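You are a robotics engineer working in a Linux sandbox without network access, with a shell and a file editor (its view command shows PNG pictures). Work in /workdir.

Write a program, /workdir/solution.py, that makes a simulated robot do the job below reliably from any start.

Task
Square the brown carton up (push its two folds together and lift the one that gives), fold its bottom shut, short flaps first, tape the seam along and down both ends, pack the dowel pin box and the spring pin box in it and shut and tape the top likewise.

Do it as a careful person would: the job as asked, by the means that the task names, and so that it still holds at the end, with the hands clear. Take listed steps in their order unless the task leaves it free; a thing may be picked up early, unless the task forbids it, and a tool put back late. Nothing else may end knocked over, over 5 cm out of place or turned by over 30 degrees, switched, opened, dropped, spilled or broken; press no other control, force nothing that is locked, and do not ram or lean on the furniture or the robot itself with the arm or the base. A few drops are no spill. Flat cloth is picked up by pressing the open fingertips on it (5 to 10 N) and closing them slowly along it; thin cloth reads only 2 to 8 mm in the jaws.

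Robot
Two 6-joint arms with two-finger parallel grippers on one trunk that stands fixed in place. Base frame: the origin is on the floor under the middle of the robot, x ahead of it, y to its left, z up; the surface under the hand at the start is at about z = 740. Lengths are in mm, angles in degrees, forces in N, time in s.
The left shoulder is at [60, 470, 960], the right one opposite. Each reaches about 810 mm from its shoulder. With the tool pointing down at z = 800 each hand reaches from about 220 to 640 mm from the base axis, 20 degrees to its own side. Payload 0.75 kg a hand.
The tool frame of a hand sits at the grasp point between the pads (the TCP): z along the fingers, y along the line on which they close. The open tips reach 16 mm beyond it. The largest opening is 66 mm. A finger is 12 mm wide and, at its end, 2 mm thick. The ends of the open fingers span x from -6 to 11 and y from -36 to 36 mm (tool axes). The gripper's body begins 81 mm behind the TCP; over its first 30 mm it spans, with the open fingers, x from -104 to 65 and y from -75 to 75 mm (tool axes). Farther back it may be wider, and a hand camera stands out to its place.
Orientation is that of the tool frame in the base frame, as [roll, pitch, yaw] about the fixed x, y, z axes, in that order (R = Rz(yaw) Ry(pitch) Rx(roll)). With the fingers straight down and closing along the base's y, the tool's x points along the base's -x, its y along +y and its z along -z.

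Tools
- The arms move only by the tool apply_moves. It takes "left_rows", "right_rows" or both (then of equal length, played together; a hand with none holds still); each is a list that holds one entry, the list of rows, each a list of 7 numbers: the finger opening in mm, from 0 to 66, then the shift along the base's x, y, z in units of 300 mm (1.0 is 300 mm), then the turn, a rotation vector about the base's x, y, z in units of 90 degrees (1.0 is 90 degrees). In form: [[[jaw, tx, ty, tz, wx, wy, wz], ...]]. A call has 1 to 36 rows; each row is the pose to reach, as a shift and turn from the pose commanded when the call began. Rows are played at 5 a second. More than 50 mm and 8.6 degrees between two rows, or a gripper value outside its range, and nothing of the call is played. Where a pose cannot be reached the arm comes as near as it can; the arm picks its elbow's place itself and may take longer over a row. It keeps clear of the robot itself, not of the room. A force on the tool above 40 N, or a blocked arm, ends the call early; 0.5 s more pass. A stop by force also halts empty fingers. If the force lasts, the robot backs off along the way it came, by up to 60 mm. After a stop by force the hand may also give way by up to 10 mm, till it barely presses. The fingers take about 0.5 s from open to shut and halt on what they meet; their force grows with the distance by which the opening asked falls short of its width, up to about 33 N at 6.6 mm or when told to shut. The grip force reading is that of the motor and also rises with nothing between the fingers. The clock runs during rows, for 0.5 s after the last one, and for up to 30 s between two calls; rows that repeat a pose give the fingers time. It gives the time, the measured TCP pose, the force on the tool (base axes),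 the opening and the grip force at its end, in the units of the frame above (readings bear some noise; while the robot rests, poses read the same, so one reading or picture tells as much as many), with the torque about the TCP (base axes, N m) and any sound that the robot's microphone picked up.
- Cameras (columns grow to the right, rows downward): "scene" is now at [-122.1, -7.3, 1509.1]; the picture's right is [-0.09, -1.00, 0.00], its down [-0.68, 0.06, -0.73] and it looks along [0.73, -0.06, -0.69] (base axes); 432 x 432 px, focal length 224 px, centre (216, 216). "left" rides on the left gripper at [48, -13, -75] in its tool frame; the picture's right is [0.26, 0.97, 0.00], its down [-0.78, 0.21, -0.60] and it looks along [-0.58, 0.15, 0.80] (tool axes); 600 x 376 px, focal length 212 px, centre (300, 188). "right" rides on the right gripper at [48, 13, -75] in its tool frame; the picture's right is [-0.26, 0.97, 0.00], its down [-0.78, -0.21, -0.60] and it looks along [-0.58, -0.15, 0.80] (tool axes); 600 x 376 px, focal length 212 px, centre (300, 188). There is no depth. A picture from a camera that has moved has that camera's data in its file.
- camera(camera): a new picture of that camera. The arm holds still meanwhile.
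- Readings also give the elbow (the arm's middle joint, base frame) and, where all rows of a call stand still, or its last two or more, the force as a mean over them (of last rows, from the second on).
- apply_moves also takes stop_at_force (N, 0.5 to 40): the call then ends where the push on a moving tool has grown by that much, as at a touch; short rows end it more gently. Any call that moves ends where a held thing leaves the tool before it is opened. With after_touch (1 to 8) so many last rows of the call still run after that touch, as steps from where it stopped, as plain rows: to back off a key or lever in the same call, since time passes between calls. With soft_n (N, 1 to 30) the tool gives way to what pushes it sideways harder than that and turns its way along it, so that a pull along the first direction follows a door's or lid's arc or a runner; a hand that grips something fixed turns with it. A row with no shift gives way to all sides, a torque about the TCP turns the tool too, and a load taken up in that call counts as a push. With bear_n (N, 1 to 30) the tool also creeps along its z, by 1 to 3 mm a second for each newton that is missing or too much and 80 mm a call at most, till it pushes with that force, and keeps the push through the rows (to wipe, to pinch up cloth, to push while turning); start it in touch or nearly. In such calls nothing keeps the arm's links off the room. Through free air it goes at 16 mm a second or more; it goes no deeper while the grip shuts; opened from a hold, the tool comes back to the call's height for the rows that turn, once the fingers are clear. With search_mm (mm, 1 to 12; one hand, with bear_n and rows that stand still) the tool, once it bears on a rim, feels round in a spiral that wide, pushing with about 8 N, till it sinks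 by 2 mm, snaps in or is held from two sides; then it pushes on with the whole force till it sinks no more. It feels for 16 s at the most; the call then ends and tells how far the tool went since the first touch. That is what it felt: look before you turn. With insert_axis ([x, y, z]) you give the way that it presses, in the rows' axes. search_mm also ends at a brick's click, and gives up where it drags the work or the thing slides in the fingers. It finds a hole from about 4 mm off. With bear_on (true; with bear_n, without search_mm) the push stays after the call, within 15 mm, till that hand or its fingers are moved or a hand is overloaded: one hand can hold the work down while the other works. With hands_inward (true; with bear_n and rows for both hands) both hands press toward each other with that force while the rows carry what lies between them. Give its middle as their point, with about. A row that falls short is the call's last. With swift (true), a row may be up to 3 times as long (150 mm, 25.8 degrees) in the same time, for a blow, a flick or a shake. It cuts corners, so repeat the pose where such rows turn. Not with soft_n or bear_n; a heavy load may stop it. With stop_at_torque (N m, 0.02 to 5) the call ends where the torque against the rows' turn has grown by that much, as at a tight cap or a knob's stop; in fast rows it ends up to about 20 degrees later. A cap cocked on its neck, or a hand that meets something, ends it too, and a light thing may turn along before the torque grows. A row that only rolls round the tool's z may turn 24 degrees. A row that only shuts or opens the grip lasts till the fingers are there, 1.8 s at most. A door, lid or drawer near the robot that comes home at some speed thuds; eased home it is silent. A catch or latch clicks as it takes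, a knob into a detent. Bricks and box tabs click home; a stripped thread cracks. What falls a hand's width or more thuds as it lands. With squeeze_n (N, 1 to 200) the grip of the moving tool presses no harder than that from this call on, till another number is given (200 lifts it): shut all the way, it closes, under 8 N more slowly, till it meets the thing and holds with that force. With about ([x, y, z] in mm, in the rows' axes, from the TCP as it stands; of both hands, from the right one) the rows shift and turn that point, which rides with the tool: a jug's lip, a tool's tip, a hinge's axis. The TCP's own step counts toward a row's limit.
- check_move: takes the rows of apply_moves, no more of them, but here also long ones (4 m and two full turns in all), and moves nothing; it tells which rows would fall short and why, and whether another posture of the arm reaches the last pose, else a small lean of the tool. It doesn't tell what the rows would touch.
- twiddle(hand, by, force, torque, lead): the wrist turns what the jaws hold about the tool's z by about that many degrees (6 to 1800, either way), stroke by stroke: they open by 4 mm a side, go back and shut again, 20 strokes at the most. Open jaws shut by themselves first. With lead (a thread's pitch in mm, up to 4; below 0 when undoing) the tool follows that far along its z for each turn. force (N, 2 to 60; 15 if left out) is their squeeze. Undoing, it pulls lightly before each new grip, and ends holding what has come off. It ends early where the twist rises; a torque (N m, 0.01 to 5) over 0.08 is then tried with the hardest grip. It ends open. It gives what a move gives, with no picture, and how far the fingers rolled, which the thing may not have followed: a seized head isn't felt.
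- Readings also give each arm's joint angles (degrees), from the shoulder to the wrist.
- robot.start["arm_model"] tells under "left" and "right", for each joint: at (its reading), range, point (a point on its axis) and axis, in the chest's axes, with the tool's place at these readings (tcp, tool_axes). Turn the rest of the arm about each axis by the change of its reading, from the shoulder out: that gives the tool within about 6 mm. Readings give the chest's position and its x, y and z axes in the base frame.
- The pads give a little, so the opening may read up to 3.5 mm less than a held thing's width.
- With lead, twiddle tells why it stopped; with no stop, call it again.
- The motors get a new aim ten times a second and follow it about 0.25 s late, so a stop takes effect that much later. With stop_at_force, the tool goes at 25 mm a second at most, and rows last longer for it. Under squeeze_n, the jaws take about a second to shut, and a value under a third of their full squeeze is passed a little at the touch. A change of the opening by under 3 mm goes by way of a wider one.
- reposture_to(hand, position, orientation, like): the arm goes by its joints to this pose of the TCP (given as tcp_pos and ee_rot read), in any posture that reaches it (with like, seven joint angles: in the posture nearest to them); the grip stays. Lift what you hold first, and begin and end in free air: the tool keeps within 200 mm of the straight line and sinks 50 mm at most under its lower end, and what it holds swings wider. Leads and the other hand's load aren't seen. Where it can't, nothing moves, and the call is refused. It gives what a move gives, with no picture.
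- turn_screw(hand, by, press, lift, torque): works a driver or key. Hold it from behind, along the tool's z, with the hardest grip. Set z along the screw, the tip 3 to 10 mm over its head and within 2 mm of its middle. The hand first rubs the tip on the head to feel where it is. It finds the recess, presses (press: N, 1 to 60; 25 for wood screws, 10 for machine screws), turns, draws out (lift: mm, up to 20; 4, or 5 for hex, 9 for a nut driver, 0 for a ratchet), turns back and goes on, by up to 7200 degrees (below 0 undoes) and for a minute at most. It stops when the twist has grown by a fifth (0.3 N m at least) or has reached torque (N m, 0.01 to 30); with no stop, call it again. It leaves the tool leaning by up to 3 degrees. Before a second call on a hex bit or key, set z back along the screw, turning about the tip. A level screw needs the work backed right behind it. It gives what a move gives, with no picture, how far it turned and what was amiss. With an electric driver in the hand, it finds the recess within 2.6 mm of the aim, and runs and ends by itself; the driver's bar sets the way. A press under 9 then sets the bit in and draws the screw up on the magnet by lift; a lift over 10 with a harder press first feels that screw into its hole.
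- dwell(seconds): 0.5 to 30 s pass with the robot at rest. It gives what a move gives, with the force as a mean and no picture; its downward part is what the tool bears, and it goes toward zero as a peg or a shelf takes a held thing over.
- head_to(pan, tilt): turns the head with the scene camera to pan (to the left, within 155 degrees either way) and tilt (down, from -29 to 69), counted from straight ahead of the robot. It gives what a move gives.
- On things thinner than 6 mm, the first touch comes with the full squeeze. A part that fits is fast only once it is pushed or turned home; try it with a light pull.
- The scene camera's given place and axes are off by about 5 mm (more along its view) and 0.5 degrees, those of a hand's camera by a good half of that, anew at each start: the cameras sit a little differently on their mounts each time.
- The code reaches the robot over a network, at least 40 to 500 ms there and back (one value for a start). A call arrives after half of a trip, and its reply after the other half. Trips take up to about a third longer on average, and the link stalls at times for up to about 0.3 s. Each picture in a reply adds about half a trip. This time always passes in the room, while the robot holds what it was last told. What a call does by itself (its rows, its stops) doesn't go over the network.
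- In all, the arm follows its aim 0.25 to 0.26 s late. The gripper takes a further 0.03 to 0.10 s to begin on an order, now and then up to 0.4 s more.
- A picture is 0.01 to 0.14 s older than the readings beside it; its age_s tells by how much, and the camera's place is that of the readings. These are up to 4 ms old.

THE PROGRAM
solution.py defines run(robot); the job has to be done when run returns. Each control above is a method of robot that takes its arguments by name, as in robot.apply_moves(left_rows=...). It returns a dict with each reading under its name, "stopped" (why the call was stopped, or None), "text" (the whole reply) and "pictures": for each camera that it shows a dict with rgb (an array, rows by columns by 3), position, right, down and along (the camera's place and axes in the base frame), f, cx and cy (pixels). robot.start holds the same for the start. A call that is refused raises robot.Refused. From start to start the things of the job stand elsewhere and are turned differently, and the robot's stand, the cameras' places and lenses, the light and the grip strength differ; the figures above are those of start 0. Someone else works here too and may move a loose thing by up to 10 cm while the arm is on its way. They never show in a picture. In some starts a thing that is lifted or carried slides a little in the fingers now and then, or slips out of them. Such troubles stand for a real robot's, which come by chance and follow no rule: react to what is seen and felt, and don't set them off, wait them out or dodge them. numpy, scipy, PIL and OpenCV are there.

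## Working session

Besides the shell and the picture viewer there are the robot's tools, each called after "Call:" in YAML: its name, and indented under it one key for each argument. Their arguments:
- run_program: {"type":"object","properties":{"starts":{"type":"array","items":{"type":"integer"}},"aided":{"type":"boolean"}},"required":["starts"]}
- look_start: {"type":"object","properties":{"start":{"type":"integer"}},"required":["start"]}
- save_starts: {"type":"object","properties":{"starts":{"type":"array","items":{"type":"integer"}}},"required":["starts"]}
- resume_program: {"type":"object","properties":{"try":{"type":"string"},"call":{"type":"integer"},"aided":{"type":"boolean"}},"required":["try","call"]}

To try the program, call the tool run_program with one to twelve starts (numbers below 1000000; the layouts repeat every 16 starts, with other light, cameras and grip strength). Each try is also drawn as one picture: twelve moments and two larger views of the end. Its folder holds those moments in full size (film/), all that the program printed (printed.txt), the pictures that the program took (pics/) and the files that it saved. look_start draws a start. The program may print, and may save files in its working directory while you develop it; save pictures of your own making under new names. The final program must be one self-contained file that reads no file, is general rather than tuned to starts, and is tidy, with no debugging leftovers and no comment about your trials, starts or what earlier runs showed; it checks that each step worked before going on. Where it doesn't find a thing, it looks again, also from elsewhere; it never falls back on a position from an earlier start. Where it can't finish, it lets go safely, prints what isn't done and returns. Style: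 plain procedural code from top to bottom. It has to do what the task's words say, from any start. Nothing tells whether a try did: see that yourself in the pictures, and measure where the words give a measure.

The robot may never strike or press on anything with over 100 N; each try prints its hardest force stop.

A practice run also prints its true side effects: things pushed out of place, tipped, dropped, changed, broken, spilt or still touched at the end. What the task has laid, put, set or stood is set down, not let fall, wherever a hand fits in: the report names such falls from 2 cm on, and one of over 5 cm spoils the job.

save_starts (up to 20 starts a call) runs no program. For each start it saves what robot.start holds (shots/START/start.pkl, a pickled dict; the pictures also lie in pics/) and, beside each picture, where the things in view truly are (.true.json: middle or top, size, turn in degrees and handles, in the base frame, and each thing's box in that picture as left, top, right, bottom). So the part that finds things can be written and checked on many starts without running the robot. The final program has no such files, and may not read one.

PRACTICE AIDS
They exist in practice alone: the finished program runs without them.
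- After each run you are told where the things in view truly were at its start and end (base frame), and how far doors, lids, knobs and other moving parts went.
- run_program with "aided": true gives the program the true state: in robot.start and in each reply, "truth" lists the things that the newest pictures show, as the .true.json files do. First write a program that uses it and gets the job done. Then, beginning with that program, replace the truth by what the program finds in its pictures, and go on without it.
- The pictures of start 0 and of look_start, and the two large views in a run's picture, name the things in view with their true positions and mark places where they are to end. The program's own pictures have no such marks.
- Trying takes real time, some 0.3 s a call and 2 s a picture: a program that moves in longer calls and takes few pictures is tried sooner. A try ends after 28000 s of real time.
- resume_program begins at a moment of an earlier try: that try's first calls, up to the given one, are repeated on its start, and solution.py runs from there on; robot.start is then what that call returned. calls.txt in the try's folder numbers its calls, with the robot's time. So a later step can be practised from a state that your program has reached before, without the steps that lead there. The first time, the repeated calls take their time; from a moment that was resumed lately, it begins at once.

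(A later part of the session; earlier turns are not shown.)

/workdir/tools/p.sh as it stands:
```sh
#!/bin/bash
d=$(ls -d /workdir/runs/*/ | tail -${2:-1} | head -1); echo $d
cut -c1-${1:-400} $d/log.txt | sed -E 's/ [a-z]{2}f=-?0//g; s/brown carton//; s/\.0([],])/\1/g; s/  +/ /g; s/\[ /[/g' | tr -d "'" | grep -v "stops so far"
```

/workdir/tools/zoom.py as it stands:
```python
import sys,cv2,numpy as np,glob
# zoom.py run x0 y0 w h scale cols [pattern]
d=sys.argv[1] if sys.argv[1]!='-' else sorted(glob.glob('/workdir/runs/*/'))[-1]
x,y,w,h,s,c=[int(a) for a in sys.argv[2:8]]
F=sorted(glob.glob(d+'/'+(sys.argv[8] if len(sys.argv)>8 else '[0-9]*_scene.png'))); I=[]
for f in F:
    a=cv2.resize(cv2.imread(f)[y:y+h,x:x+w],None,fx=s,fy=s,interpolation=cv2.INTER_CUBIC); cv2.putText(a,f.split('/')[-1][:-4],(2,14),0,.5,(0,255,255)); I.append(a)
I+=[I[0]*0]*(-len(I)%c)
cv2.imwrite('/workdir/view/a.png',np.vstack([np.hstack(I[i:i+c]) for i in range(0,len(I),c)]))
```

Call:
resume_program:
  try: "runs/053_start0"
  call: 226
  aided: true

```text
start 0: the program ran to its end; ended at 402 s after 0 calls; force stops 0; side effects: none; picture: runs/054_start0/film.png
truly, at the start (base frame, mm): dowel pin box middle [597.0, 88.0, 757.0], turned 96.0 degrees; brown carton inside top [357.0, -32.0, 813.0], turned -101.0 degrees; spring pin box middle [580.0, -133.0, 757.0], turned 153.0 degrees; brown carton back wall middle [374.0, -177.0, 751.0], turned to 178.0 degrees (shut 90.0, open 0.0); brown carton back top flap middle [459.0, -194.0, 751.0], turned to 0.0 degrees (shut 90.0, open 0.0); brown carton back bottom flap middle [289.0, -161.0, 751.0], turned to 0.0 degrees (shut 90.0, open 0.0); red tape gun middle [415.0, 239.0, 769.0], turned 2.0 degrees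; brown carton left bottom flap middle [326.0, 5.0, 748.0], turned to 0.0 degrees (shut 90.0, open 0.0); brown carton left wall middle [407.0, -10.0, 748.0], turned to 2.0 degrees (shut 90.0, open 0.0); brown carton front bottom flap middle [316.0, -24.0, 742.0], turned to 0.0 degrees (shut 90.0, open 0.0); brown carton front top flap middle [486.0, -56.0, 742.0], turned to 0.0 degrees (shut 90.0, open 0.0); brown carton left top flap middle [487.0, -26.0, 748.0], turned to 0.0 degrees (shut 90.0, open 0.0)
truly, at the end (base frame, mm): brown carton middle [278.0, -12.0, 861.0], turned -89.0 degrees; dowel pin box middle [597.0, 88.0, 757.0], turned 96.0 degrees; brown carton inside top [350.0, -10.0, 906.0], turned -89.0 degrees; spring pin box middle [586.0, -135.0, 757.0], turned 154.0 degrees; brown carton right wall middle [352.0, -111.0, 861.0], turned to 90.6 degrees (shut 90.0, open 0.0); brown carton left wall middle [348.0, 92.0, 861.0], turned to 90.6 degrees (shut 90.0, open 0.0); brown carton left bottom flap middle [349.0, 57.0, 908.0], turned to 89.8 degrees (shut 90.0, open 0.0); brown carton right bottom flap middle [351.0, -76.0, 908.0], turned to 89.8 degrees (shut 90.0, open 0.0); brown carton right top flap middle [352.0, -111.0, 779.0], turned to 0.2 degrees (shut 90.0, open 0.0); brown carton left top flap middle [348.0, 92.0, 779.0], turned to 0.0 degrees (shut 90.0, open 0.0); brown carton back bottom flap middle [386.0, -8.0, 913.0], turned to 87.9 degrees (shut 90.0, open 0.0); brown carton front bottom flap middle [314.0, -11.0, 912.0], turned to 90.1 degrees (shut 90.0, open 0.0); brown carton back wall middle [422.0, -7.0, 861.0], turned to 89.4 degrees (shut 90.0, open 0.0); brown carton front top flap middle [278.0, -12.0, 775.0], turned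 to 0.2 degrees (shut 90.0, open 0.0); red tape gun middle [422.0, 226.0, 769.0], turned -1.0 degrees; brown carton back top flap middle [421.0, -7.0, 775.0], turned to 1.1 degrees (shut 90.0, open 0.0)
truly, parts that move: brown carton back wall turns from 90 (shut) to 0 (open) degrees: 178 at the start, 89.4 to 178 on the way, 89.4 at the end; brown carton back top flap turns from 90 (shut) to 0 (open) degrees: 0 at the start, 0 to 1.1 on the way, 1.1 at the end; brown carton back bottom flap turns from 90 (shut) to 0 (open) degrees: 0 at the start, 0 to 87.9 on the way, 87.9 at the end; brown carton left bottom flap turns from 90 (shut) to 0 (open) degrees: 0 at the start, 0 to 89.8 on the way, 89.8 at the end; brown carton left wall turns from 90 (shut) to 0 (open) degrees: 2 at the start, 2 to 90.6 on the way, 90.6 at the end; brown carton front bottom flap turns from 90 (shut) to 0 (open) degrees: 0 at the start, 0 to 90.1 on the way, 90.1 at the end; brown carton front top flap turns from 90 (shut) to 0 (open) degrees: 0 at the start, 0 to 0.2 on the way, 0.2 at the end; brown carton left top flap turns from 90 (shut) to 0 (open) degrees: 0 at the start, 0 to 0 on the way, 0 at the end
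```

```bash
cd /workdir; tools/p.sh;  python tools/zoom.py - 150 110 160 160 3 3 '0[2-9]*_scene.png'
```

```text
/workdir/runs/054_start0/
scene); cs()
 ~~~~^^
 File "solution.py", line 506, in park
 move(**{h: hover(h, goal_of(h), arms[h]["q"][4] < 0) for h in hands})
 ~~~~~^^^^^^^^^^^^^^^^^^^^^^^^^^^^^^^^^^^^
 File "solution.py", line 496, in hover
 return max(options, key=lambda option: min(slack(solve(hand, *option, flip=flip)), 8))
 File "solution.py", line 496, in <lambda>
 return max(options, key=lambda option: min(slack(solve(hand, *option, flip=flip)), 8))
 ~~~~~^^^^^^^^^^^^^^^^^^^^^^^^^^
 File "solution.py", line 119, in solve
 return both[flip]
 ~~~~^^^^^^
TypeError: list indices must be integers or slices, not numpy.bool
Traceback (most recent call last):
  File "/workdir/tools/zoom.py", line 8, in <module>
    I+=[I[0]*0]*(-len(I)%c)
        ~^^^
IndexError: list index out of range
```

View /workdir/view/a.png

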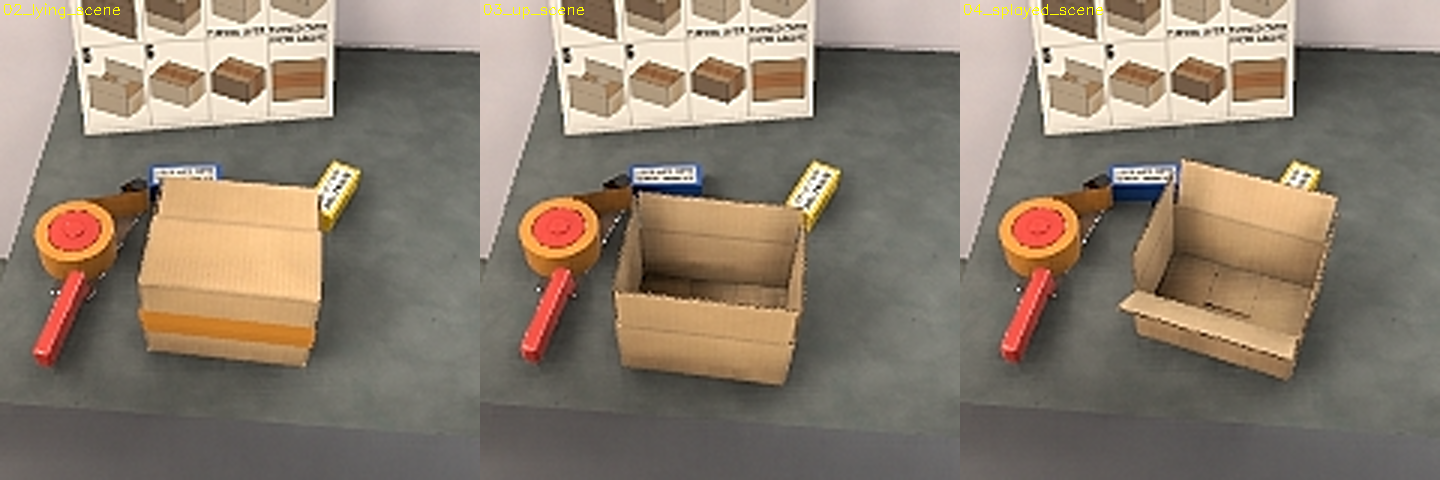

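```bash
cd /workdir && ls exp tools && cat tools/b.sh tools/p.sh
```

```text
exp:
core.py
dev.py
e1.py
e10.py
e11.py
e12.py
e13.py
e14.py
e15.py
e16.py
e17.py
e18.py
e19.py
e2.py
e20.py
e21.py
e22.py
e23.py
e24.py
e3.py
e4.py
e5.py
e6.py
e7.py
e8.py
e9.py
job.py
kin.py
lib0.py
lib1.py
steps.py

tools:
a1.py
a2.py
a3.py
b.sh
ctx.py
force.py
handshape.py
lag.py
lag2.py
lag3.py
lag4.py
lag5.py
layouts.py
mont.py
off.py
p.sh
plot.py
rect.py
t1.py
t2.py
t3.py
zoom.py
#!/bin/bash
# build: b.sh eN [try call]
cd /workdir
if [ -n "$2" ]; then R="('$2',$3)"; else R=None; fi
(cat exp/core.py; echo "RESUME=$R"; cat exp/dev.py exp/steps.py exp/job.py exp/$1.py) > solution.py
python -m py_compile solution.py
#!/bin/bash
d=$(ls -d /workdir/runs/*/ | tail -${2:-1} | head -1); echo $d
cut -c1-${1:-400} $d/log.txt | sed -E 's/ [a-z]{2}f=-?0//g; s/brown carton//; s/\.0([],])/\1/g; s/  +/ /g; s/\[ /[/g' | tr -d "'" | grep -v "stops so far"
```

```bash
cd /workdir && cat exp/core.py
```

```text
import numpy as np
import cv2
from scipy.optimize import least_squares
from scipy.spatial.transform import Rotation

X, Y, Z = np.eye(3)
HANDS = ("left", "right")
SIDE = {"left": 1, "right": -1}
LIMITS = np.array([[-172, 172], [-102, 68], [18, 175], [-172, 172], [-103, 124], [-172, 172]], float)
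TOOL = np.array([[0, 0, 1], [0, 1, 0], [-1, 0, 0]], float)
SAG = np.array([0, 2.85, 1.05, 4.5, 1.3, 0])
FRICTION = np.array([0.15, 0.25, 0.36, 0.2, 0.27, 0.26])
FRICTION_LOAD = np.array([0, 1.6, 0.47, 0.6, 0, 0])
LOAD_LAG = np.array([0, 1.9, 2.0, 6.4, 5.3, 40])
LOAD_BEND = np.array([0, 0, 0, 17.5, 16, 0])

state = {}
arms = {h: {"load": (0, np.zeros(3))} for h in HANDS}


class Trouble(Exception):
    """A step could not be done."""


def vec(*v):
    return np.array(v, float)


def unit(v):
    return np.asarray(v, float) / np.linalg.norm(v)


def turn(axis, degrees):
    return Rotation.from_rotvec(unit(axis) * np.radians(degrees)).as_matrix()


def rotvec(R):
    return Rotation.from_matrix(R).as_rotvec()


def matrix(w):
    return Rotation.from_rotvec(w).as_matrix()


def angle(R):
    return np.degrees(np.linalg.norm(rotvec(R)))


def sin(d):
    return np.sin(np.radians(d))


def cos(d):
    return np.cos(np.radians(d))


def heading(d):
    return vec(cos(d), sin(d), 0)


def bearing(v):
    return np.degrees(np.arctan2(v[1], v[0]))


def wrap(d, period=360):
    return (d + period / 2) % period - period / 2


def frame(z, y):
    z = unit(z)
    y = unit(y - z * (y @ z))
    return np.column_stack([np.cross(y, z), y, z])


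def rx(d):
    return np.array([[1, 0, 0], [0, cos(d), -sin(d)], [0, sin(d), cos(d)]])


def ry(d):
    return np.array([[cos(d), 0, sin(d)], [0, 1, 0], [-sin(d), 0, cos(d)]])


def rz(d):
    return np.array([[cos(d), -sin(d), 0], [sin(d), cos(d), 0], [0, 0, 1]])


# ---------------------------------------------------------------- arms

def links(hand, q):
    """TCP, tool axes, and each joint's axis and a point on it."""
    s = SIDE[hand]
    shoulder = vec(60, 470 * s, 960)
    upper = rz(-s * q[0]) @ ry(q[1])
    elbow = shoulder + upper @ [60, 0, 300]
    fore = upper @ ry(q[2] - 90)
    wrist = elbow + 300 * fore[:, 0]
    rolled = fore @ rx(-s * q[3])
    end = rolled @ ry(q[4]) @ rx(-s * q[5])
    axes = np.array([-s * Z, upper[:, 1], upper[:, 1], -s * fore[:, 0], rolled[:, 1], -s * end[:, 0]])
    return wrist + 200 * end[:, 0], end @ TOOL, axes, np.array([shoulder, shoulder, elbow, wrist, wrist, wrist])


def solve(hand, p, R, near=None, flip=False):
    """Joint angles for a pose, in the posture nearest to near; None if it is too far away."""
    s = SIDE[hand]
    w = p - 200 * R[:, 2] - [60, 470 * s, 960]
    d, a = np.linalg.norm(w), np.hypot(60, 300)
    c1, c2 = (a * a + d * d - 9e4) / (2 * a * d), (a * a + 9e4 - d * d) / (600 * a)
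    if max(abs(c1), abs(c2)) > 1:
        return None
    offset = np.degrees(np.arctan2(60, 300))
    q1 = np.degrees(np.arctan2(np.hypot(w[0], w[1]), w[2]) - np.arccos(c1)) - offset
    q2 = 180 - np.degrees(np.arccos(c2)) + offset
    M = (rz(bearing(w)) @ ry(q1 + q2 - 90)).T @ R @ TOOL.T
    q = vec(-s * bearing(w), q1, q2, -s * np.degrees(np.arctan2(M[1, 0], -M[2, 0])),
            np.degrees(np.arccos(np.clip(M[0, 0], -1, 1))), -s * np.degrees(np.arctan2(M[0, 1], M[0, 2])))
    both = [q, wrap(q * [1, 1, 1, 1, -1, 1] + [0, 0, 0, 180, 0, 180])]
    if near is None:
        return both[flip]
    return min((near + wrap(c - near) for c in both), key=lambda c: np.abs(c - near).sum())


def slack(q):
    return -99 if q is None else np.minimum(q - LIMITS[:, 0], LIMITS[:, 1] - q).min()


def room(hand, poses, flip=False):
    """The least distance (degrees) from a joint's end or a straight wrist along a chain of poses."""
    q, least = None, 99
    for pose in poses:
        q = solve(hand, pose[0], pose[1], q, flip)
        least = min(least, slack(q))
        if q is None:
            break
        least = min(least, (-q[4] if flip else q[4]) - 5)
    return least


def call(name, **args):
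    reply = getattr(state["robot"], name)(**args)
    if "left_tcp_pos" in reply:
        state["reading"] = reply
    return reply


def reading(hand, name):
    return np.array(state["reading"][hand + "_" + name], float)


def pose_of(hand):
    return reading(hand, "tcp_pos"), Rotation.from_euler("xyz", reading(hand, "ee_rot"), degrees=True).as_matrix()


def levers(hand, q, point):
    """The lever (m) that a weight at a point of the tool has about each joint."""
    p, R, axes, points = links(hand, q)
    return np.einsum("ij,ij->i", np.cross(p + R @ point - points, -Z), axes) / 1000


def joints(hand):
    """The measured joint angles, with the bend that the hand's load adds beyond the motors."""
    q = solve(hand, *pose_of(hand), reading(hand, "joint angles")[[0, 1, 3, 4, 5, 6]])
    mass, point = arms[hand]["load"]
    return q + mass * LOAD_BEND * levers(hand, q, point)


def felt(hand):
    return links(hand, joints(hand))[:2]


def goal_of(hand):
    return links(hand, arms[hand]["q"])[:2]


def adopt(hand):
    """Take the measured pose as both goal and command, as the robot does after a stop."""
    arms[hand].update(q=joints(hand), sent=pose_of(hand), way=np.zeros(6), bias=np.zeros(6))


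def command(hand):
    """The pose to ask for so that the soft joints come to rest at the goal."""
    arm = arms[hand]
    mass, point = arm["load"]
    own, load = levers(hand, arm["q"], -100 * Z), mass * levers(hand, arm["q"], point)
    droop = SAG * own + (LOAD_LAG + LOAD_BEND) * load
    q = arm["q"] + arm["bias"] - droop + (FRICTION + FRICTION_LOAD * np.abs(own + 0.5 * load)) * arm["way"]
    return links(hand, np.clip(q, LIMITS[:, 0] - 2, LIMITS[:, 1] + 1))[:2]


def between(a, b, t):
    return a[0] + (b[0] - a[0]) * t, matrix(rotvec(b[1] @ a[1].T) * t) @ a[1]


def steps(a, b, step, turn_step):
    return max(1, int(np.ceil(max(np.linalg.norm(b[0] - a[0]) / step, angle(b[1] @ a[1].T) / turn_step) - 1e-6)))


def play(plan, hold=0, **options):
    """Play equally long lists of joint goals; False if the robot stopped early."""
    rows = {h: [arms[h]["sent"]] for h in plan}
    for k in range(len(next(iter(plan.values())))):
        aims = {}
        for h in plan:
            arm = arms[h]
            arm["way"] = np.clip(arm["way"] + (plan[h][k] - arm["q"]) / 0.15, -1, 1)
            arm["q"] = plan[h][k]
            aims[h] = command(h)
        n = max(steps(rows[h][-1], aims[h], 49, 8.4) for h in plan)
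        for h in plan:
            last = rows[h][-1]
            rows[h] += [between(last, aims[h], (i + 1) / n) for i in range(n)]
    rows = {h: r[1:] + r[-1:] * hold for h, r in rows.items()}
    for first in range(0, len(next(iter(rows.values()))), 36):
        args = {}
        for h, r in rows.items():
            p0, R0 = arms[h]["sent"]
            part = r[first:first + 36]
            args[h + "_rows"] = [[[float(arms[h]["jaw"]), *((p - p0) / 300).tolist(),
                                   *(rotvec(R @ R0.T) / (np.pi / 2)).tolist()] for p, R in part]]
            arms[h]["sent"] = part[-1]
        reply = call("apply_moves", **args, **options)
        if reply["stopped"] or "out of reach" in reply["text"]:
            for h in plan:
                adopt(h)
            state["stop"] = reply["stopped"] or "out of reach"
            return False
    return True


def move(left=None, right=None, step=30, turn_step=6, hold=0, **options):
    """Straight moves through poses (position, axes); None keeps what the hand has."""
    routes = {h: r if isinstance(r, list) else [r] for h, r in zip(HANDS, (left, right)) if r is not None}
    plan = {h: [arms[h]["q"]] for h in routes}
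    now = {h: goal_of(h) for h in routes}
    for k in range(max(map(len, routes.values()))):
        then = {}
        for h, r in routes.items():
            pose = (*r[min(k, len(r) - 1)], None, None)
            then[h] = tuple(now[h][i] if pose[i] is None else pose[i] for i in range(2))
        n = max(steps(now[h], then[h], step, turn_step) for h in routes)
        for h in routes:
            for i in range(n):
                q = solve(h, *between(now[h], then[h], (i + 1) / n), plan[h][-1])
                if slack(q) < 0:
                    raise Trouble(f"the {h} hand cannot reach {then[h][0].round()}")
                plan[h].append(q)
        now = then
    return play({h: p[1:] for h, p in plan.items()}, hold, **options)


def shift(left=None, right=None, **options):
    return move(*[None if d is None else (goal_of(h)[0] + d,) for h, d in zip(HANDS, (left, right))], **options)


def posture(hand, pose, flip=False):
    q = solve(hand, *pose, flip=flip)
    if slack(q) < 0:
        raise Trouble(f"the {hand} hand cannot reach {pose[0].round()}")
    return q


def sweep(ends):
    """Go to joint angles through free air: the TCP along a line where it can, the wrist by its joints."""
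    lines = {h: (goal_of(h)[0], links(h, q)[0]) for h, q in ends.items()}
    n = 1 + int(max(max(np.abs(q - arms[h]["q"]).max() / 7, np.linalg.norm(lines[h][1] - lines[h][0]) / 35)
                    for h, q in ends.items()))
    plan = {h: [] for h in ends}
    for h, (p0, p1) in lines.items():
        for t in np.arange(1, n + 1) / n:
            mixed = arms[h]["q"] + (ends[h] - arms[h]["q"]) * t
            for _ in range(3):
                tcp, _, axes, points = links(h, mixed)
                J = np.radians(np.cross(axes[:3], tcp - points[:3]).T)
                mixed[:3] += np.linalg.solve(J.T @ J + 0.3 * np.eye(3), J.T @ (p0 + (p1 - p0) * t - tcp))
                mixed = np.clip(mixed, LIMITS[:, 0], LIMITS[:, 1])
            plan[h].append(mixed)
    return play(plan)


def swing(left=None, right=None, flip=False):
    return sweep({h: posture(h, pose, flip) for h, pose in zip(HANDS, (left, right)) if pose is not None})


def repose(hand, q):
    """Let the robot go to joint angles by its own way; this also sets its command anew."""
    arms[hand].update(way=np.clip((q - arms[hand]["q"]) / 0.15, -1, 1), q=q, bias=np.zeros(6))
    p, R = arms[hand]["sent"] = command(hand)
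    call("reposture_to", hand=hand, position=p.tolist(), like=np.insert(q, 2, 0).tolist(),
         orientation=Rotation.from_matrix(R).as_euler("xyz", degrees=True).tolist())


def settle(*hands, tolerance=1.5, tries=3):
    """Take out what is left between goal and reading, in free air."""
    for _ in range(tries):
        off = [h for h in hands if np.linalg.norm(goal_of(h)[0] - felt(h)[0]) > tolerance]
        if not off:
            return
        for h in off:
            arm = arms[h]
            error = arm["q"] - joints(h)
            arm["bias"] = arm["bias"] + 0.8 * error
            arm["way"] = np.clip(arm["way"] + error / 0.25, -1, 1)
        play({h: [arms[h]["q"]] for h in off})


def jaws(left=None, right=None, wait=3, **options):
    hands = [h for h, j in zip(HANDS, (left, right)) if j is not None]
    for h, j in zip(HANDS, (left, right)):
        if j is not None:
            arms[h]["jaw"] = j
    return play({h: [arms[h]["q"]] for h in hands}, wait, **options)
```

```bash
cd /workdir && cat exp/job.py exp/dev.py exp/steps.py exp/e24.py
```

```text
# ---------------------------------------------------------------- carton handling

PARK = vec(20, 0, 88)
TABLE = 740
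HALF_LONG, HALF_WIDE, HALF_HIGH, FLAP = 101.75, 71.75, 50.5, 71
HEIGHTS = {-1: TABLE + HALF_HIGH + FLAP, 0: TABLE + 73.5, 1: TABLE + 52.5}


def stance(x, y, course, up):
    """The carton's pose on the table: open top down (-1), lying with the top ahead (0) or top up (1)."""
    a = heading(course)
    c = up * Z if up else np.cross(a, Z)
    return vec(x, y, HEIGHTS[up]), np.column_stack([a, np.cross(c, a), c])


def fingertips(point, along, closing):
    R = frame(along, closing)
    return point - 16 * R[:, 2], R


def raised(pose, height):
    return pose[0] + height * Z, pose[1]


def hover(hand, pose, flip, height=1010):
    """A pose above the given one, leaning toward the shoulder as far as the arm's reach asks."""
    across = np.cross(Z, vec(60, 470 * SIDE[hand], 0) - pose[0])
    above = vec(*pose[0][:2], max(height, pose[0][2]))
    options = [(above, turn(across, lean) @ pose[1]) for lean in range(0, 60, 4)]
    return max(options, key=lambda option: min(slack(solve(hand, *option, flip=flip)), 8))


def parked(q):
    return np.r_[PARK, q[3:]]


def park(*hands):
    """Lift the hands and take them out of the way and out of the picture."""
    hands = hands or HANDS
    move(**{h: hover(h, goal_of(h), arms[h]["q"][4] < 0) for h in hands})
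    sweep({h: parked(arms[h]["q"]) for h in hands})


def come_over(poses, flip=False, height=1010):
    """From where they are parked, bring the hands over these poses."""
    ends = {h: posture(h, hover(h, pose, flip, height), flip) for h, pose in poses.items()}
    for h, q in ends.items():
        repose(h, parked(q))
    sweep(ends)


def clamp(hand, pose, line, tilt, spot, squeeze):
    """Open fingertips on an end wall, closing along a line and at a spot given in the carton's axes."""
    p, R = pose
    out, closing = SIDE[hand] * R[:, 0], R @ line
    up = np.cross(out, closing)
    up *= np.sign(up[2])
    along = -out * cos(tilt) - up * sin(tilt)
    side = np.sign(np.cross(along, closing)[2])
    return fingertips(p + R @ spot + out * (103.5 - squeeze), along, side * closing)


def carry(start, end, lift, line, tilt, spot, squeeze, flip=False):
    """Take the carton between both hands from one pose to another."""
    path = [start, raised(start, lift)]
    path += [raised(between(start, end, t), lift * (1 + 0.7 * sin(180 * t))) for t in np.linspace(0.1, 1, 10)]
    path += [end]

    def both(poses, depth):
        return {h: [clamp(h, pose, line, tilt, spot, depth) for pose in poses] for h in HANDS}

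    print('   room', [round(room(h, r, flip)) for h, r in both(path, squeeze).items()])
    jaws(66, 66, wait=0)
    come_over({h: r[0] for h, r in both([start], -25).items()}, flip)
    move(**both([start], -25))
    settle(*HANDS)
    move(**both([start], squeeze), step=6); st('squeeze')
    move(**both(path[1:], squeeze), step=12, turn_step=4); st('carried'); cs()
    move(**both([end], -25), step=8)
    park()


def slew(start, end):
    carry(start, end, 6, Y, 62, start[1].T @ (25 * Z), 3)


def tip_over(start, end):
    """A quarter turn about the long axis, gripped high so that the hands stay above the things around."""
    lying, standing = sorted((start[1], end[1]), key=lambda R: abs(R[2, 2]))
    up_lying, up_standing = lying.T @ Z, standing.T @ Z
    upright = up_standing[2] > 0
    top = up_lying * cos(55 if upright else 45) + up_standing * sin(55 if upright else 45)
    carry(start, end, 36, np.cross(X, top), 38, 25 * up_lying + 12 * upright * up_standing, 1, flip=True)


def long_flap_pose(hand, pose, radius, fold, lean):
    """Shut fingertips on a long flap that is folded inward by so many degrees."""
    a = pose[1][:, 0]
    out = SIDE[hand] * np.cross(Z, a)
    along = -Z - out * np.tan(np.radians(lean)) - 0.7 * SIDE[hand] * a
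    tip = pose[0] + out * (HALF_WIDE - radius * sin(fold)) + Z * (HALF_HIGH + radius * cos(fold))
    return fingertips(tip, along, np.cross(along, -out))
import pickle, os, copy
np.set_printoptions(precision=1, suppress=True, linewidth=200)
class S: pass
_LOG=open('log.txt','w') if __name__!='offline' else None
if _LOG:
    def print(*a): _LOG.write(' '.join(str(x) for x in a)+'\n'); _LOG.flush()
V={}
def I(v): return '('+','.join(str(int(round(x))) for x in v)+')'
def upd(r):
    if 'truth' in r: S.truth={t['name'].replace('brown carton ',''):t for t in r['truth']}
def mark(): S.hist[S.call]=copy.deepcopy((arms,V))
_call=call; _play=play
def call(name,**a):
    r=_call(name,**a); S.call+=1; upd(r); mark()
    S.reads[S.call]=dict({k:v for k,v in r.items() if k not in('pictures','truth','text')},truth=S.truth)
    odd=[f'{k}: {v}' for k,v in r.items() if not k.startswith(('left_','right_','left joints','right joints','chest','head','time','truth','pictures','text','stop','taken'))]
    if odd: print('   note',odd)
    if r.get('stopped'): print(f'   [{S.call}] STOP',r['stopped'][:90])
    return r
def play(*a,**k):
    ok=_play(*a,**k); mark(); return ok
def pic(c,tag=None):
    P=call('camera',camera=c)['pictures'][c]
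    if tag: cv2.imwrite(f'{len(S.rec):02d}_{tag}_{c}.png',P['rgb'][:,:,::-1])
    S.rec.append(dict(tag=tag,cam=c,pic=P,truth=S.truth,last={k:v for k,v in state['reading'].items() if k not in('pictures','truth','text')}))
    return P
def st(tag='',hands=HANDS):
    s=f"[{S.call}] {tag}:"
    for h in hands:
        p,R=pose_of(h); o=float(reading(h,'opening'))
        s+=f" {h[0].upper()} {I(p)} d{I(p-goal_of(h)[0])} F{I(reading(h,'force'))}"+(f" o{o}" if abs(o-arms[h]['jaw'])>1 else '')
    print(s)
def cart():
    T=S.truth; th=[T[n]['now'] if n!='back wall' else 180-T[n]['now'] for n in('left wall','right wall','back wall') if n in T]
    th=np.mean(th) if th else 90; d=vec(-cos(th),sin(th),0); n=vec(sin(th),cos(th),0)
    L0,R0=vec(100,0,0),vec(-100,0,0)
    W={'front':vec(0,-1.75,0),'right':R0+70*d-1.75*n,'left':L0+70*d+1.75*n,'back':140*d+vec(0,1.75,0)}
    P={'right':R0,'back':R0+140*d,'left':L0+140*d}; M=[];O=[]
    for w,c in W.items():
        k='brown carton' if w=='front' else w+' wall'
        if k in T:
            M.append(c);O.append(T[k]['centre'])
            if w in P: M.append(P[w]);O.append(T[k]['pivot'])
        for e,s in(('top',1),('bottom',-1)):
            k=f'{w} {e} flap'
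            if k in T: M.append(c+Z*s*(50.5 if w in('front','back') else 46.5));O.append(T[k]['pivot'])
    M=np.array(M);O=np.array(O,float)
    R=Rotation.align_vectors(O-O.mean(0),M-M.mean(0))[0].as_matrix()
    return O.mean(0)+R@(70*d-M.mean(0)),R,th
def cs(tag=''):
    try: p,R,th=cart()
    except Exception: print('     no carton'); return
    fl=' '.join(''.join(w[0] for w in n.split()[:2])+f"={t['now']:.0f}" for n,t in sorted(S.truth.items()) if 'flap' in n and abs(t['now'])>1.5)
    print(f'     {tag} C{I(p)} a{I(100*R[:,0])} c{I(100*R[:,2])} th{th:.0f} {fl}')
def tr(*names):
    print('      ',' '.join(f"{n[-7:]}:"+I(t.get('centre',t.get('top')))+''.join(f" {k}{t[k]:.0f}" for k in('yaw','tilt') if k in t) for n,t in S.truth.items() if n in names))
def run(robot):
    S.hist={}; S.reads={}; S.call=0; S.rec=[]; S.truth={}
    state['robot']=robot; state['reading']=robot.start; upd(robot.start)
    if RESUME:
        S.call=RESUME[1]; f=f'/workdir/{RESUME[0]}/state.pkl'
        if os.path.exists(f): S.hist=pickle.load(open(f,'rb'))
    saved=S.hist.get(S.call)
    if 'left_tcp_pos' not in robot.start: call('dwell',seconds=0.5)
    if saved and len(saved)==2:
        for h in HANDS: arms[h].update(saved[0][h])
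        V.update(saved[1])
    else:
        for h in HANDS:
            adopt(h); arms[h]['jaw']=float(np.clip(reading(h,'opening'),0,66))
    try: main()
    except Exception:
        import traceback; print(traceback.format_exc()[-700:])
    finally:
        mark(); pickle.dump(S.rec,open('rec.pkl','wb')); pickle.dump(S.hist,open('state.pkl','wb')); pickle.dump(S.reads,open('reads.pkl','wb'))
def resync(h,p,R):
    call('reposture_to',hand=h,position=p.tolist(),orientation=Rotation.from_matrix(R).as_euler('xyz',degrees=True).tolist())
    adopt(h); arms[h]['sent']=(p,R)
def either(h,make):
    c=[make(s) for s in(1,-1)]; m=[room(h,x) for x in c]; print('   room',h,I(m)); return c[int(np.argmax(m))]
DOWN=frame(-Z,Y)
def clamp_pose(h,p,R,dc,sq,sgn,off=(0,0,0),tilt=30):
    a=R[:,0]*np.sign(R[1,0]); out=SIDE[h]*a; d=R@dc; n=np.cross(a,d); lam=tilt*n[2]
    z=-out*cos(lam)-n*sin(lam)
    return p+R@vec(*off)+out*(103.5-sq)-16*z,frame(z,sgn*d)
def clamp_plan(path,dc,sq,off=(0,0,0)):
    out={}
    for h in HANDS:
        opts=[]
        for sgn in(1,-1):
            P=[clamp_pose(h,p,R,dc,sq,sgn,off) for p,R in path]; opts.append((room(h,P),sgn,P))
        m,sgn,P=max(opts,key=lambda o:o[0]); print(h,'room',[round(o[0]) for o in opts],I(solve(h,*P[0])),I(solve(h,*P[-1]))); out[h]=(sgn,P)
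    return out
def cam_axes(h):
    s=SIDE[h]; C=np.array([[0.26*s,0.97,0],[-0.78,0.21*s,-0.60],[-0.58,0.15*s,0.80]]).T
    U,_,W=np.linalg.svd(C); return vec(48,-13*s,-75),U@W
def viewpose(h,eye,target,down,up=25):
    c,C=cam_axes(h); W=frame(target-eye,down)@rx(-up); R=W@C.T
    return eye-R@c,R

def best_view(h,eye,tg,up=22):
    d=unit(tg-eye); e=unit(np.cross(d,[0.3,0.2,1]))
    return max((viewpose(h,eye,tg,turn(d,k)@e,up) for k in range(0,360,15)),key=lambda P:min(room(h,[P]),25)+0.3*min(P[0][2]-820,40))
def gunR(t,al):
    gx=-(cos(al)*t+sin(al)*Z); gy=-sin(al)*t+cos(al)*Z
    return np.column_stack([gx,gy,np.cross(gx,gy)])
def gun_true():
    g=S.truth.get('red tape gun')
    if not g or 'handles' not in g: return None
    C=np.array(g['centre'],float); H=np.array(g['handles'][0],float); gy=-pose_of('left')[1][:,1]
    gx=unit(C-H-20*gy); G0=np.column_stack([gx,unit(gy-gx*(gx@gy)),unit(np.cross(gx,gy))])
    f=lambda w:(lambda G:np.r_[G@vec(93,20,0)-(C-H),(np.degrees(np.arccos(G[2,2]))-g['tilt'])*2,5*(G[:,1]-gy)])(matrix(w)@G0)
    G=matrix(least_squares(f,np.zeros(3)).x)@G0
    return H+G@vec(236,-26,0),G
def gs(tag=''):
    r=gun_true(); p,R=pose_of('left'); p,R=felt('left'); s=f"[{S.call}] {tag} o{reading('left','opening')}"
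    if r:
        ro,G=r; t=V['t']; l=np.cross(Z,t); c=V['c']
        try: c=cart()[0]
        except Exception: pass
        if 'ro' in V: d=p+R@V['Tg'].T@V['ro']-c; s+=f" felt{I((d@t,d@l,d[2]-52.3))}"
        d=ro-c; s+=f" roller s{d@t:.0f} l{d@l:.0f} z{d[2]-52.3:.0f} al{np.degrees(np.arctan2(-G[2,0],-G[:,0]@t)):.0f} gz{I(np.degrees([G[:,2]@t,G[2,2]]))} inhand{I(R.T@(ro-p))}"
    print(s)
def calib():
    ro,G=gun_true(); p,R=goal_of('left'); V['ro']=G.T@(ro-p); V['Tg']=G.T@R
def GP(s,z,al,lat=0):
    t=V['t']; G=gunR(t,al); return V['c']+s*t+(z+52.3)*Z+lat*np.cross(Z,t)-G@V['ro'],G@V['Tg']
def bar(s,lat,z,L=58,sg=1):
    t=V['t']; l=np.cross(Z,t); d=unit(-Z*cos(L)+l*sin(L))
    return V['c']+s*t+lat*l+(z+52.3)*Z-16*d,frame(d,sg*np.cross(d,t))
def gun_hand(be,H,yaw=0,pg=(50,0,-7)):
    G=rz(yaw); return H+G@vec(*pg),G@frame(vec(sin(be),0,-cos(be)),-Y)
def put_gun(H,yaw=0):
    p,R=gun_hand(25,H,yaw); swing((p+250*Z,R)); move((p+90*Z,R),step=15); settle('left'); tr('red tape gun')
    move((p+4*Z,gun_hand(20,H,yaw)[1]),step=6); st('put',['left']); tr('red tape gun')
    jaws(50); move((p+120*Z,gun_hand(0,H,yaw)[1])); tr('red tape gun')
def see_end(sgn,tag):
    c,R,_=cart(); t=V['t']; l=np.cross(Z,t); arms['left']['jaw']=66
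    best=max((best_view('left',c+sgn*a*t+b*l+h*Z,c+sgn*100*t+25*Z) for a in(150,180,210) for b in(40,80,120) for h in(90,130)),key=lambda P:min(room('left',[P]),15)+0.1*(P[0]-c)@t*sgn)
    swing(best); pic('left',tag)
def sync(h):
    arms[h].update(bias=np.zeros(6),way=np.zeros(6)); p,R=command(h)
    call('reposture_to',hand=h,position=p.tolist(),orientation=Rotation.from_matrix(R).as_euler('xyz',degrees=True).tolist(),like=np.insert(arms[h]['q'],2,0).tolist())
    arms[h]['sent']=(p,R); mark()
def brace(s,z=-30,lean=25):
    t=V['t']; l=np.cross(Z,t); d=-Z*cos(lean)+t*sin(lean)
    return V['c']+s*t+(z+52.3)*Z-16*d,frame(d,V['sb']*l)
def true_pose():
    p,R,th=cart(); R=R if R[0,0]+R[1,0]>0 else R@rz(180)
    return p,R
def true_stance():
    p,R=true_pose(); return stance(p[0],p[1],bearing(R[:,0]),int(round(R[2,2])))
def splay(pose):
    jaws(0,0,wait=0)
    def both(W): return {h:[long_flap_pose(h,pose,*w) for w in W] for h in HANDS}
    come_over({h:r[0] for h,r in both([(62,25,5)]).items()})
    move(**both([(62,25,5)])); settle(*HANDS); st('in'); cs(); pic('scene','in')
    for w in [(56,5,5),(54,-10,5),(52,-20,5),(50,-32,5),(50,-45,3),(50,-58,3),(50,-70,0),(50,-85,0)]:
        move(**both([w]),step=6); st(str(w)); cs()
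    pic('scene','out')
def main():
    arms['left']['load']=(0,np.zeros(3))
    park(); pic('scene'); cs()
    tip_over(true_stance(),stance(360,-20,90,0)); pic('scene','lying'); cs()
    tip_over(true_stance(),stance(325,-20,90,1)); pic('scene','up'); cs(); tr('red tape gun')
    splay(true_stance())
```

```bash
cd /workdir && sed -i 's/return both\[flip\]/return both[int(flip)]/' exp/core.py && tools/b.sh e24 runs/053_start0 226
```

```text
(no output)
```

Call:
resume_program:
  try: "runs/053_start0"
  call: 226
  aided: true

```text
start 0: the program ran to its end; ended at 437 s after 17 calls; force stops 0; side effects: none; picture: runs/055_start0/film.png
truly, at the start (base frame, mm): dowel pin box middle [597.0, 88.0, 757.0], turned 96.0 degrees; brown carton inside top [357.0, -32.0, 813.0], turned -101.0 degrees; spring pin box middle [580.0, -133.0, 757.0], turned 153.0 degrees; brown carton back wall middle [374.0, -177.0, 751.0], turned to 178.0 degrees (shut 90.0, open 0.0); brown carton back top flap middle [459.0, -194.0, 751.0], turned to 0.0 degrees (shut 90.0, open 0.0); brown carton back bottom flap middle [289.0, -161.0, 751.0], turned to 0.0 degrees (shut 90.0, open 0.0); red tape gun middle [415.0, 239.0, 769.0], turned 2.0 degrees; brown carton left bottom flap middle [326.0, 5.0, 748.0], turned to 0.0 degrees (shut 90.0, open 0.0); brown carton left wall middle [407.0, -10.0, 748.0], turned to 2.0 degrees (shut 90.0, open 0.0); brown carton front bottom flap middle [316.0, -24.0, 742.0], turned to 0.0 degrees (shut 90.0, open 0.0); brown carton front top flap middle [486.0, -56.0, 742.0], turned to 0.0 degrees (shut 90.0, open 0.0); brown carton left top flap middle [487.0, -26.0, 748.0], turned to 0.0 degrees (shut 90.0, open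 0.0)
truly, at the end (base frame, mm): brown carton middle [428.0, -14.0, 742.0], turned -57.0 degrees; dowel pin box middle [597.0, 88.0, 757.0], turned 96.0 degrees; brown carton inside top [390.0, -38.0, 813.0], turned -57.0 degrees; spring pin box middle [586.0, -135.0, 757.0], turned 154.0 degrees
truly, parts that move: brown carton back wall turns from 90 (shut) to 0 (open) degrees: 178 at the start, 89.4 to 178 on the way, 89.4 at the end; brown carton back top flap turns from 90 (shut) to 0 (open) degrees: 0 at the start, 0 to 0 on the way, 0 at the end; brown carton back bottom flap turns from 90 (shut) to 0 (open) degrees: 0 at the start, 0 to 87.9 on the way, 87.9 at the end; brown carton left bottom flap turns from 90 (shut) to 0 (open) degrees: 0 at the start, 0 to 89.8 on the way, 89.8 at the end; brown carton left wall turns from 90 (shut) to 0 (open) degrees: 2 at the start, 2 to 90.6 on the way, 90.6 at the end; brown carton front bottom flap turns from 90 (shut) to 0 (open) degrees: 0 at the start, 0 to 90.1 on the way, 90.1 at the end; brown carton front top flap turns from 90 (shut) to 0 (open) degrees: 0 at the start, 0 to 0.5 on the way, 0.5 at the end; brown carton left top flap turns from 90 (shut) to 0 (open) degrees: 0 at the start, 0 to 0 on the way, 0 at the end
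```

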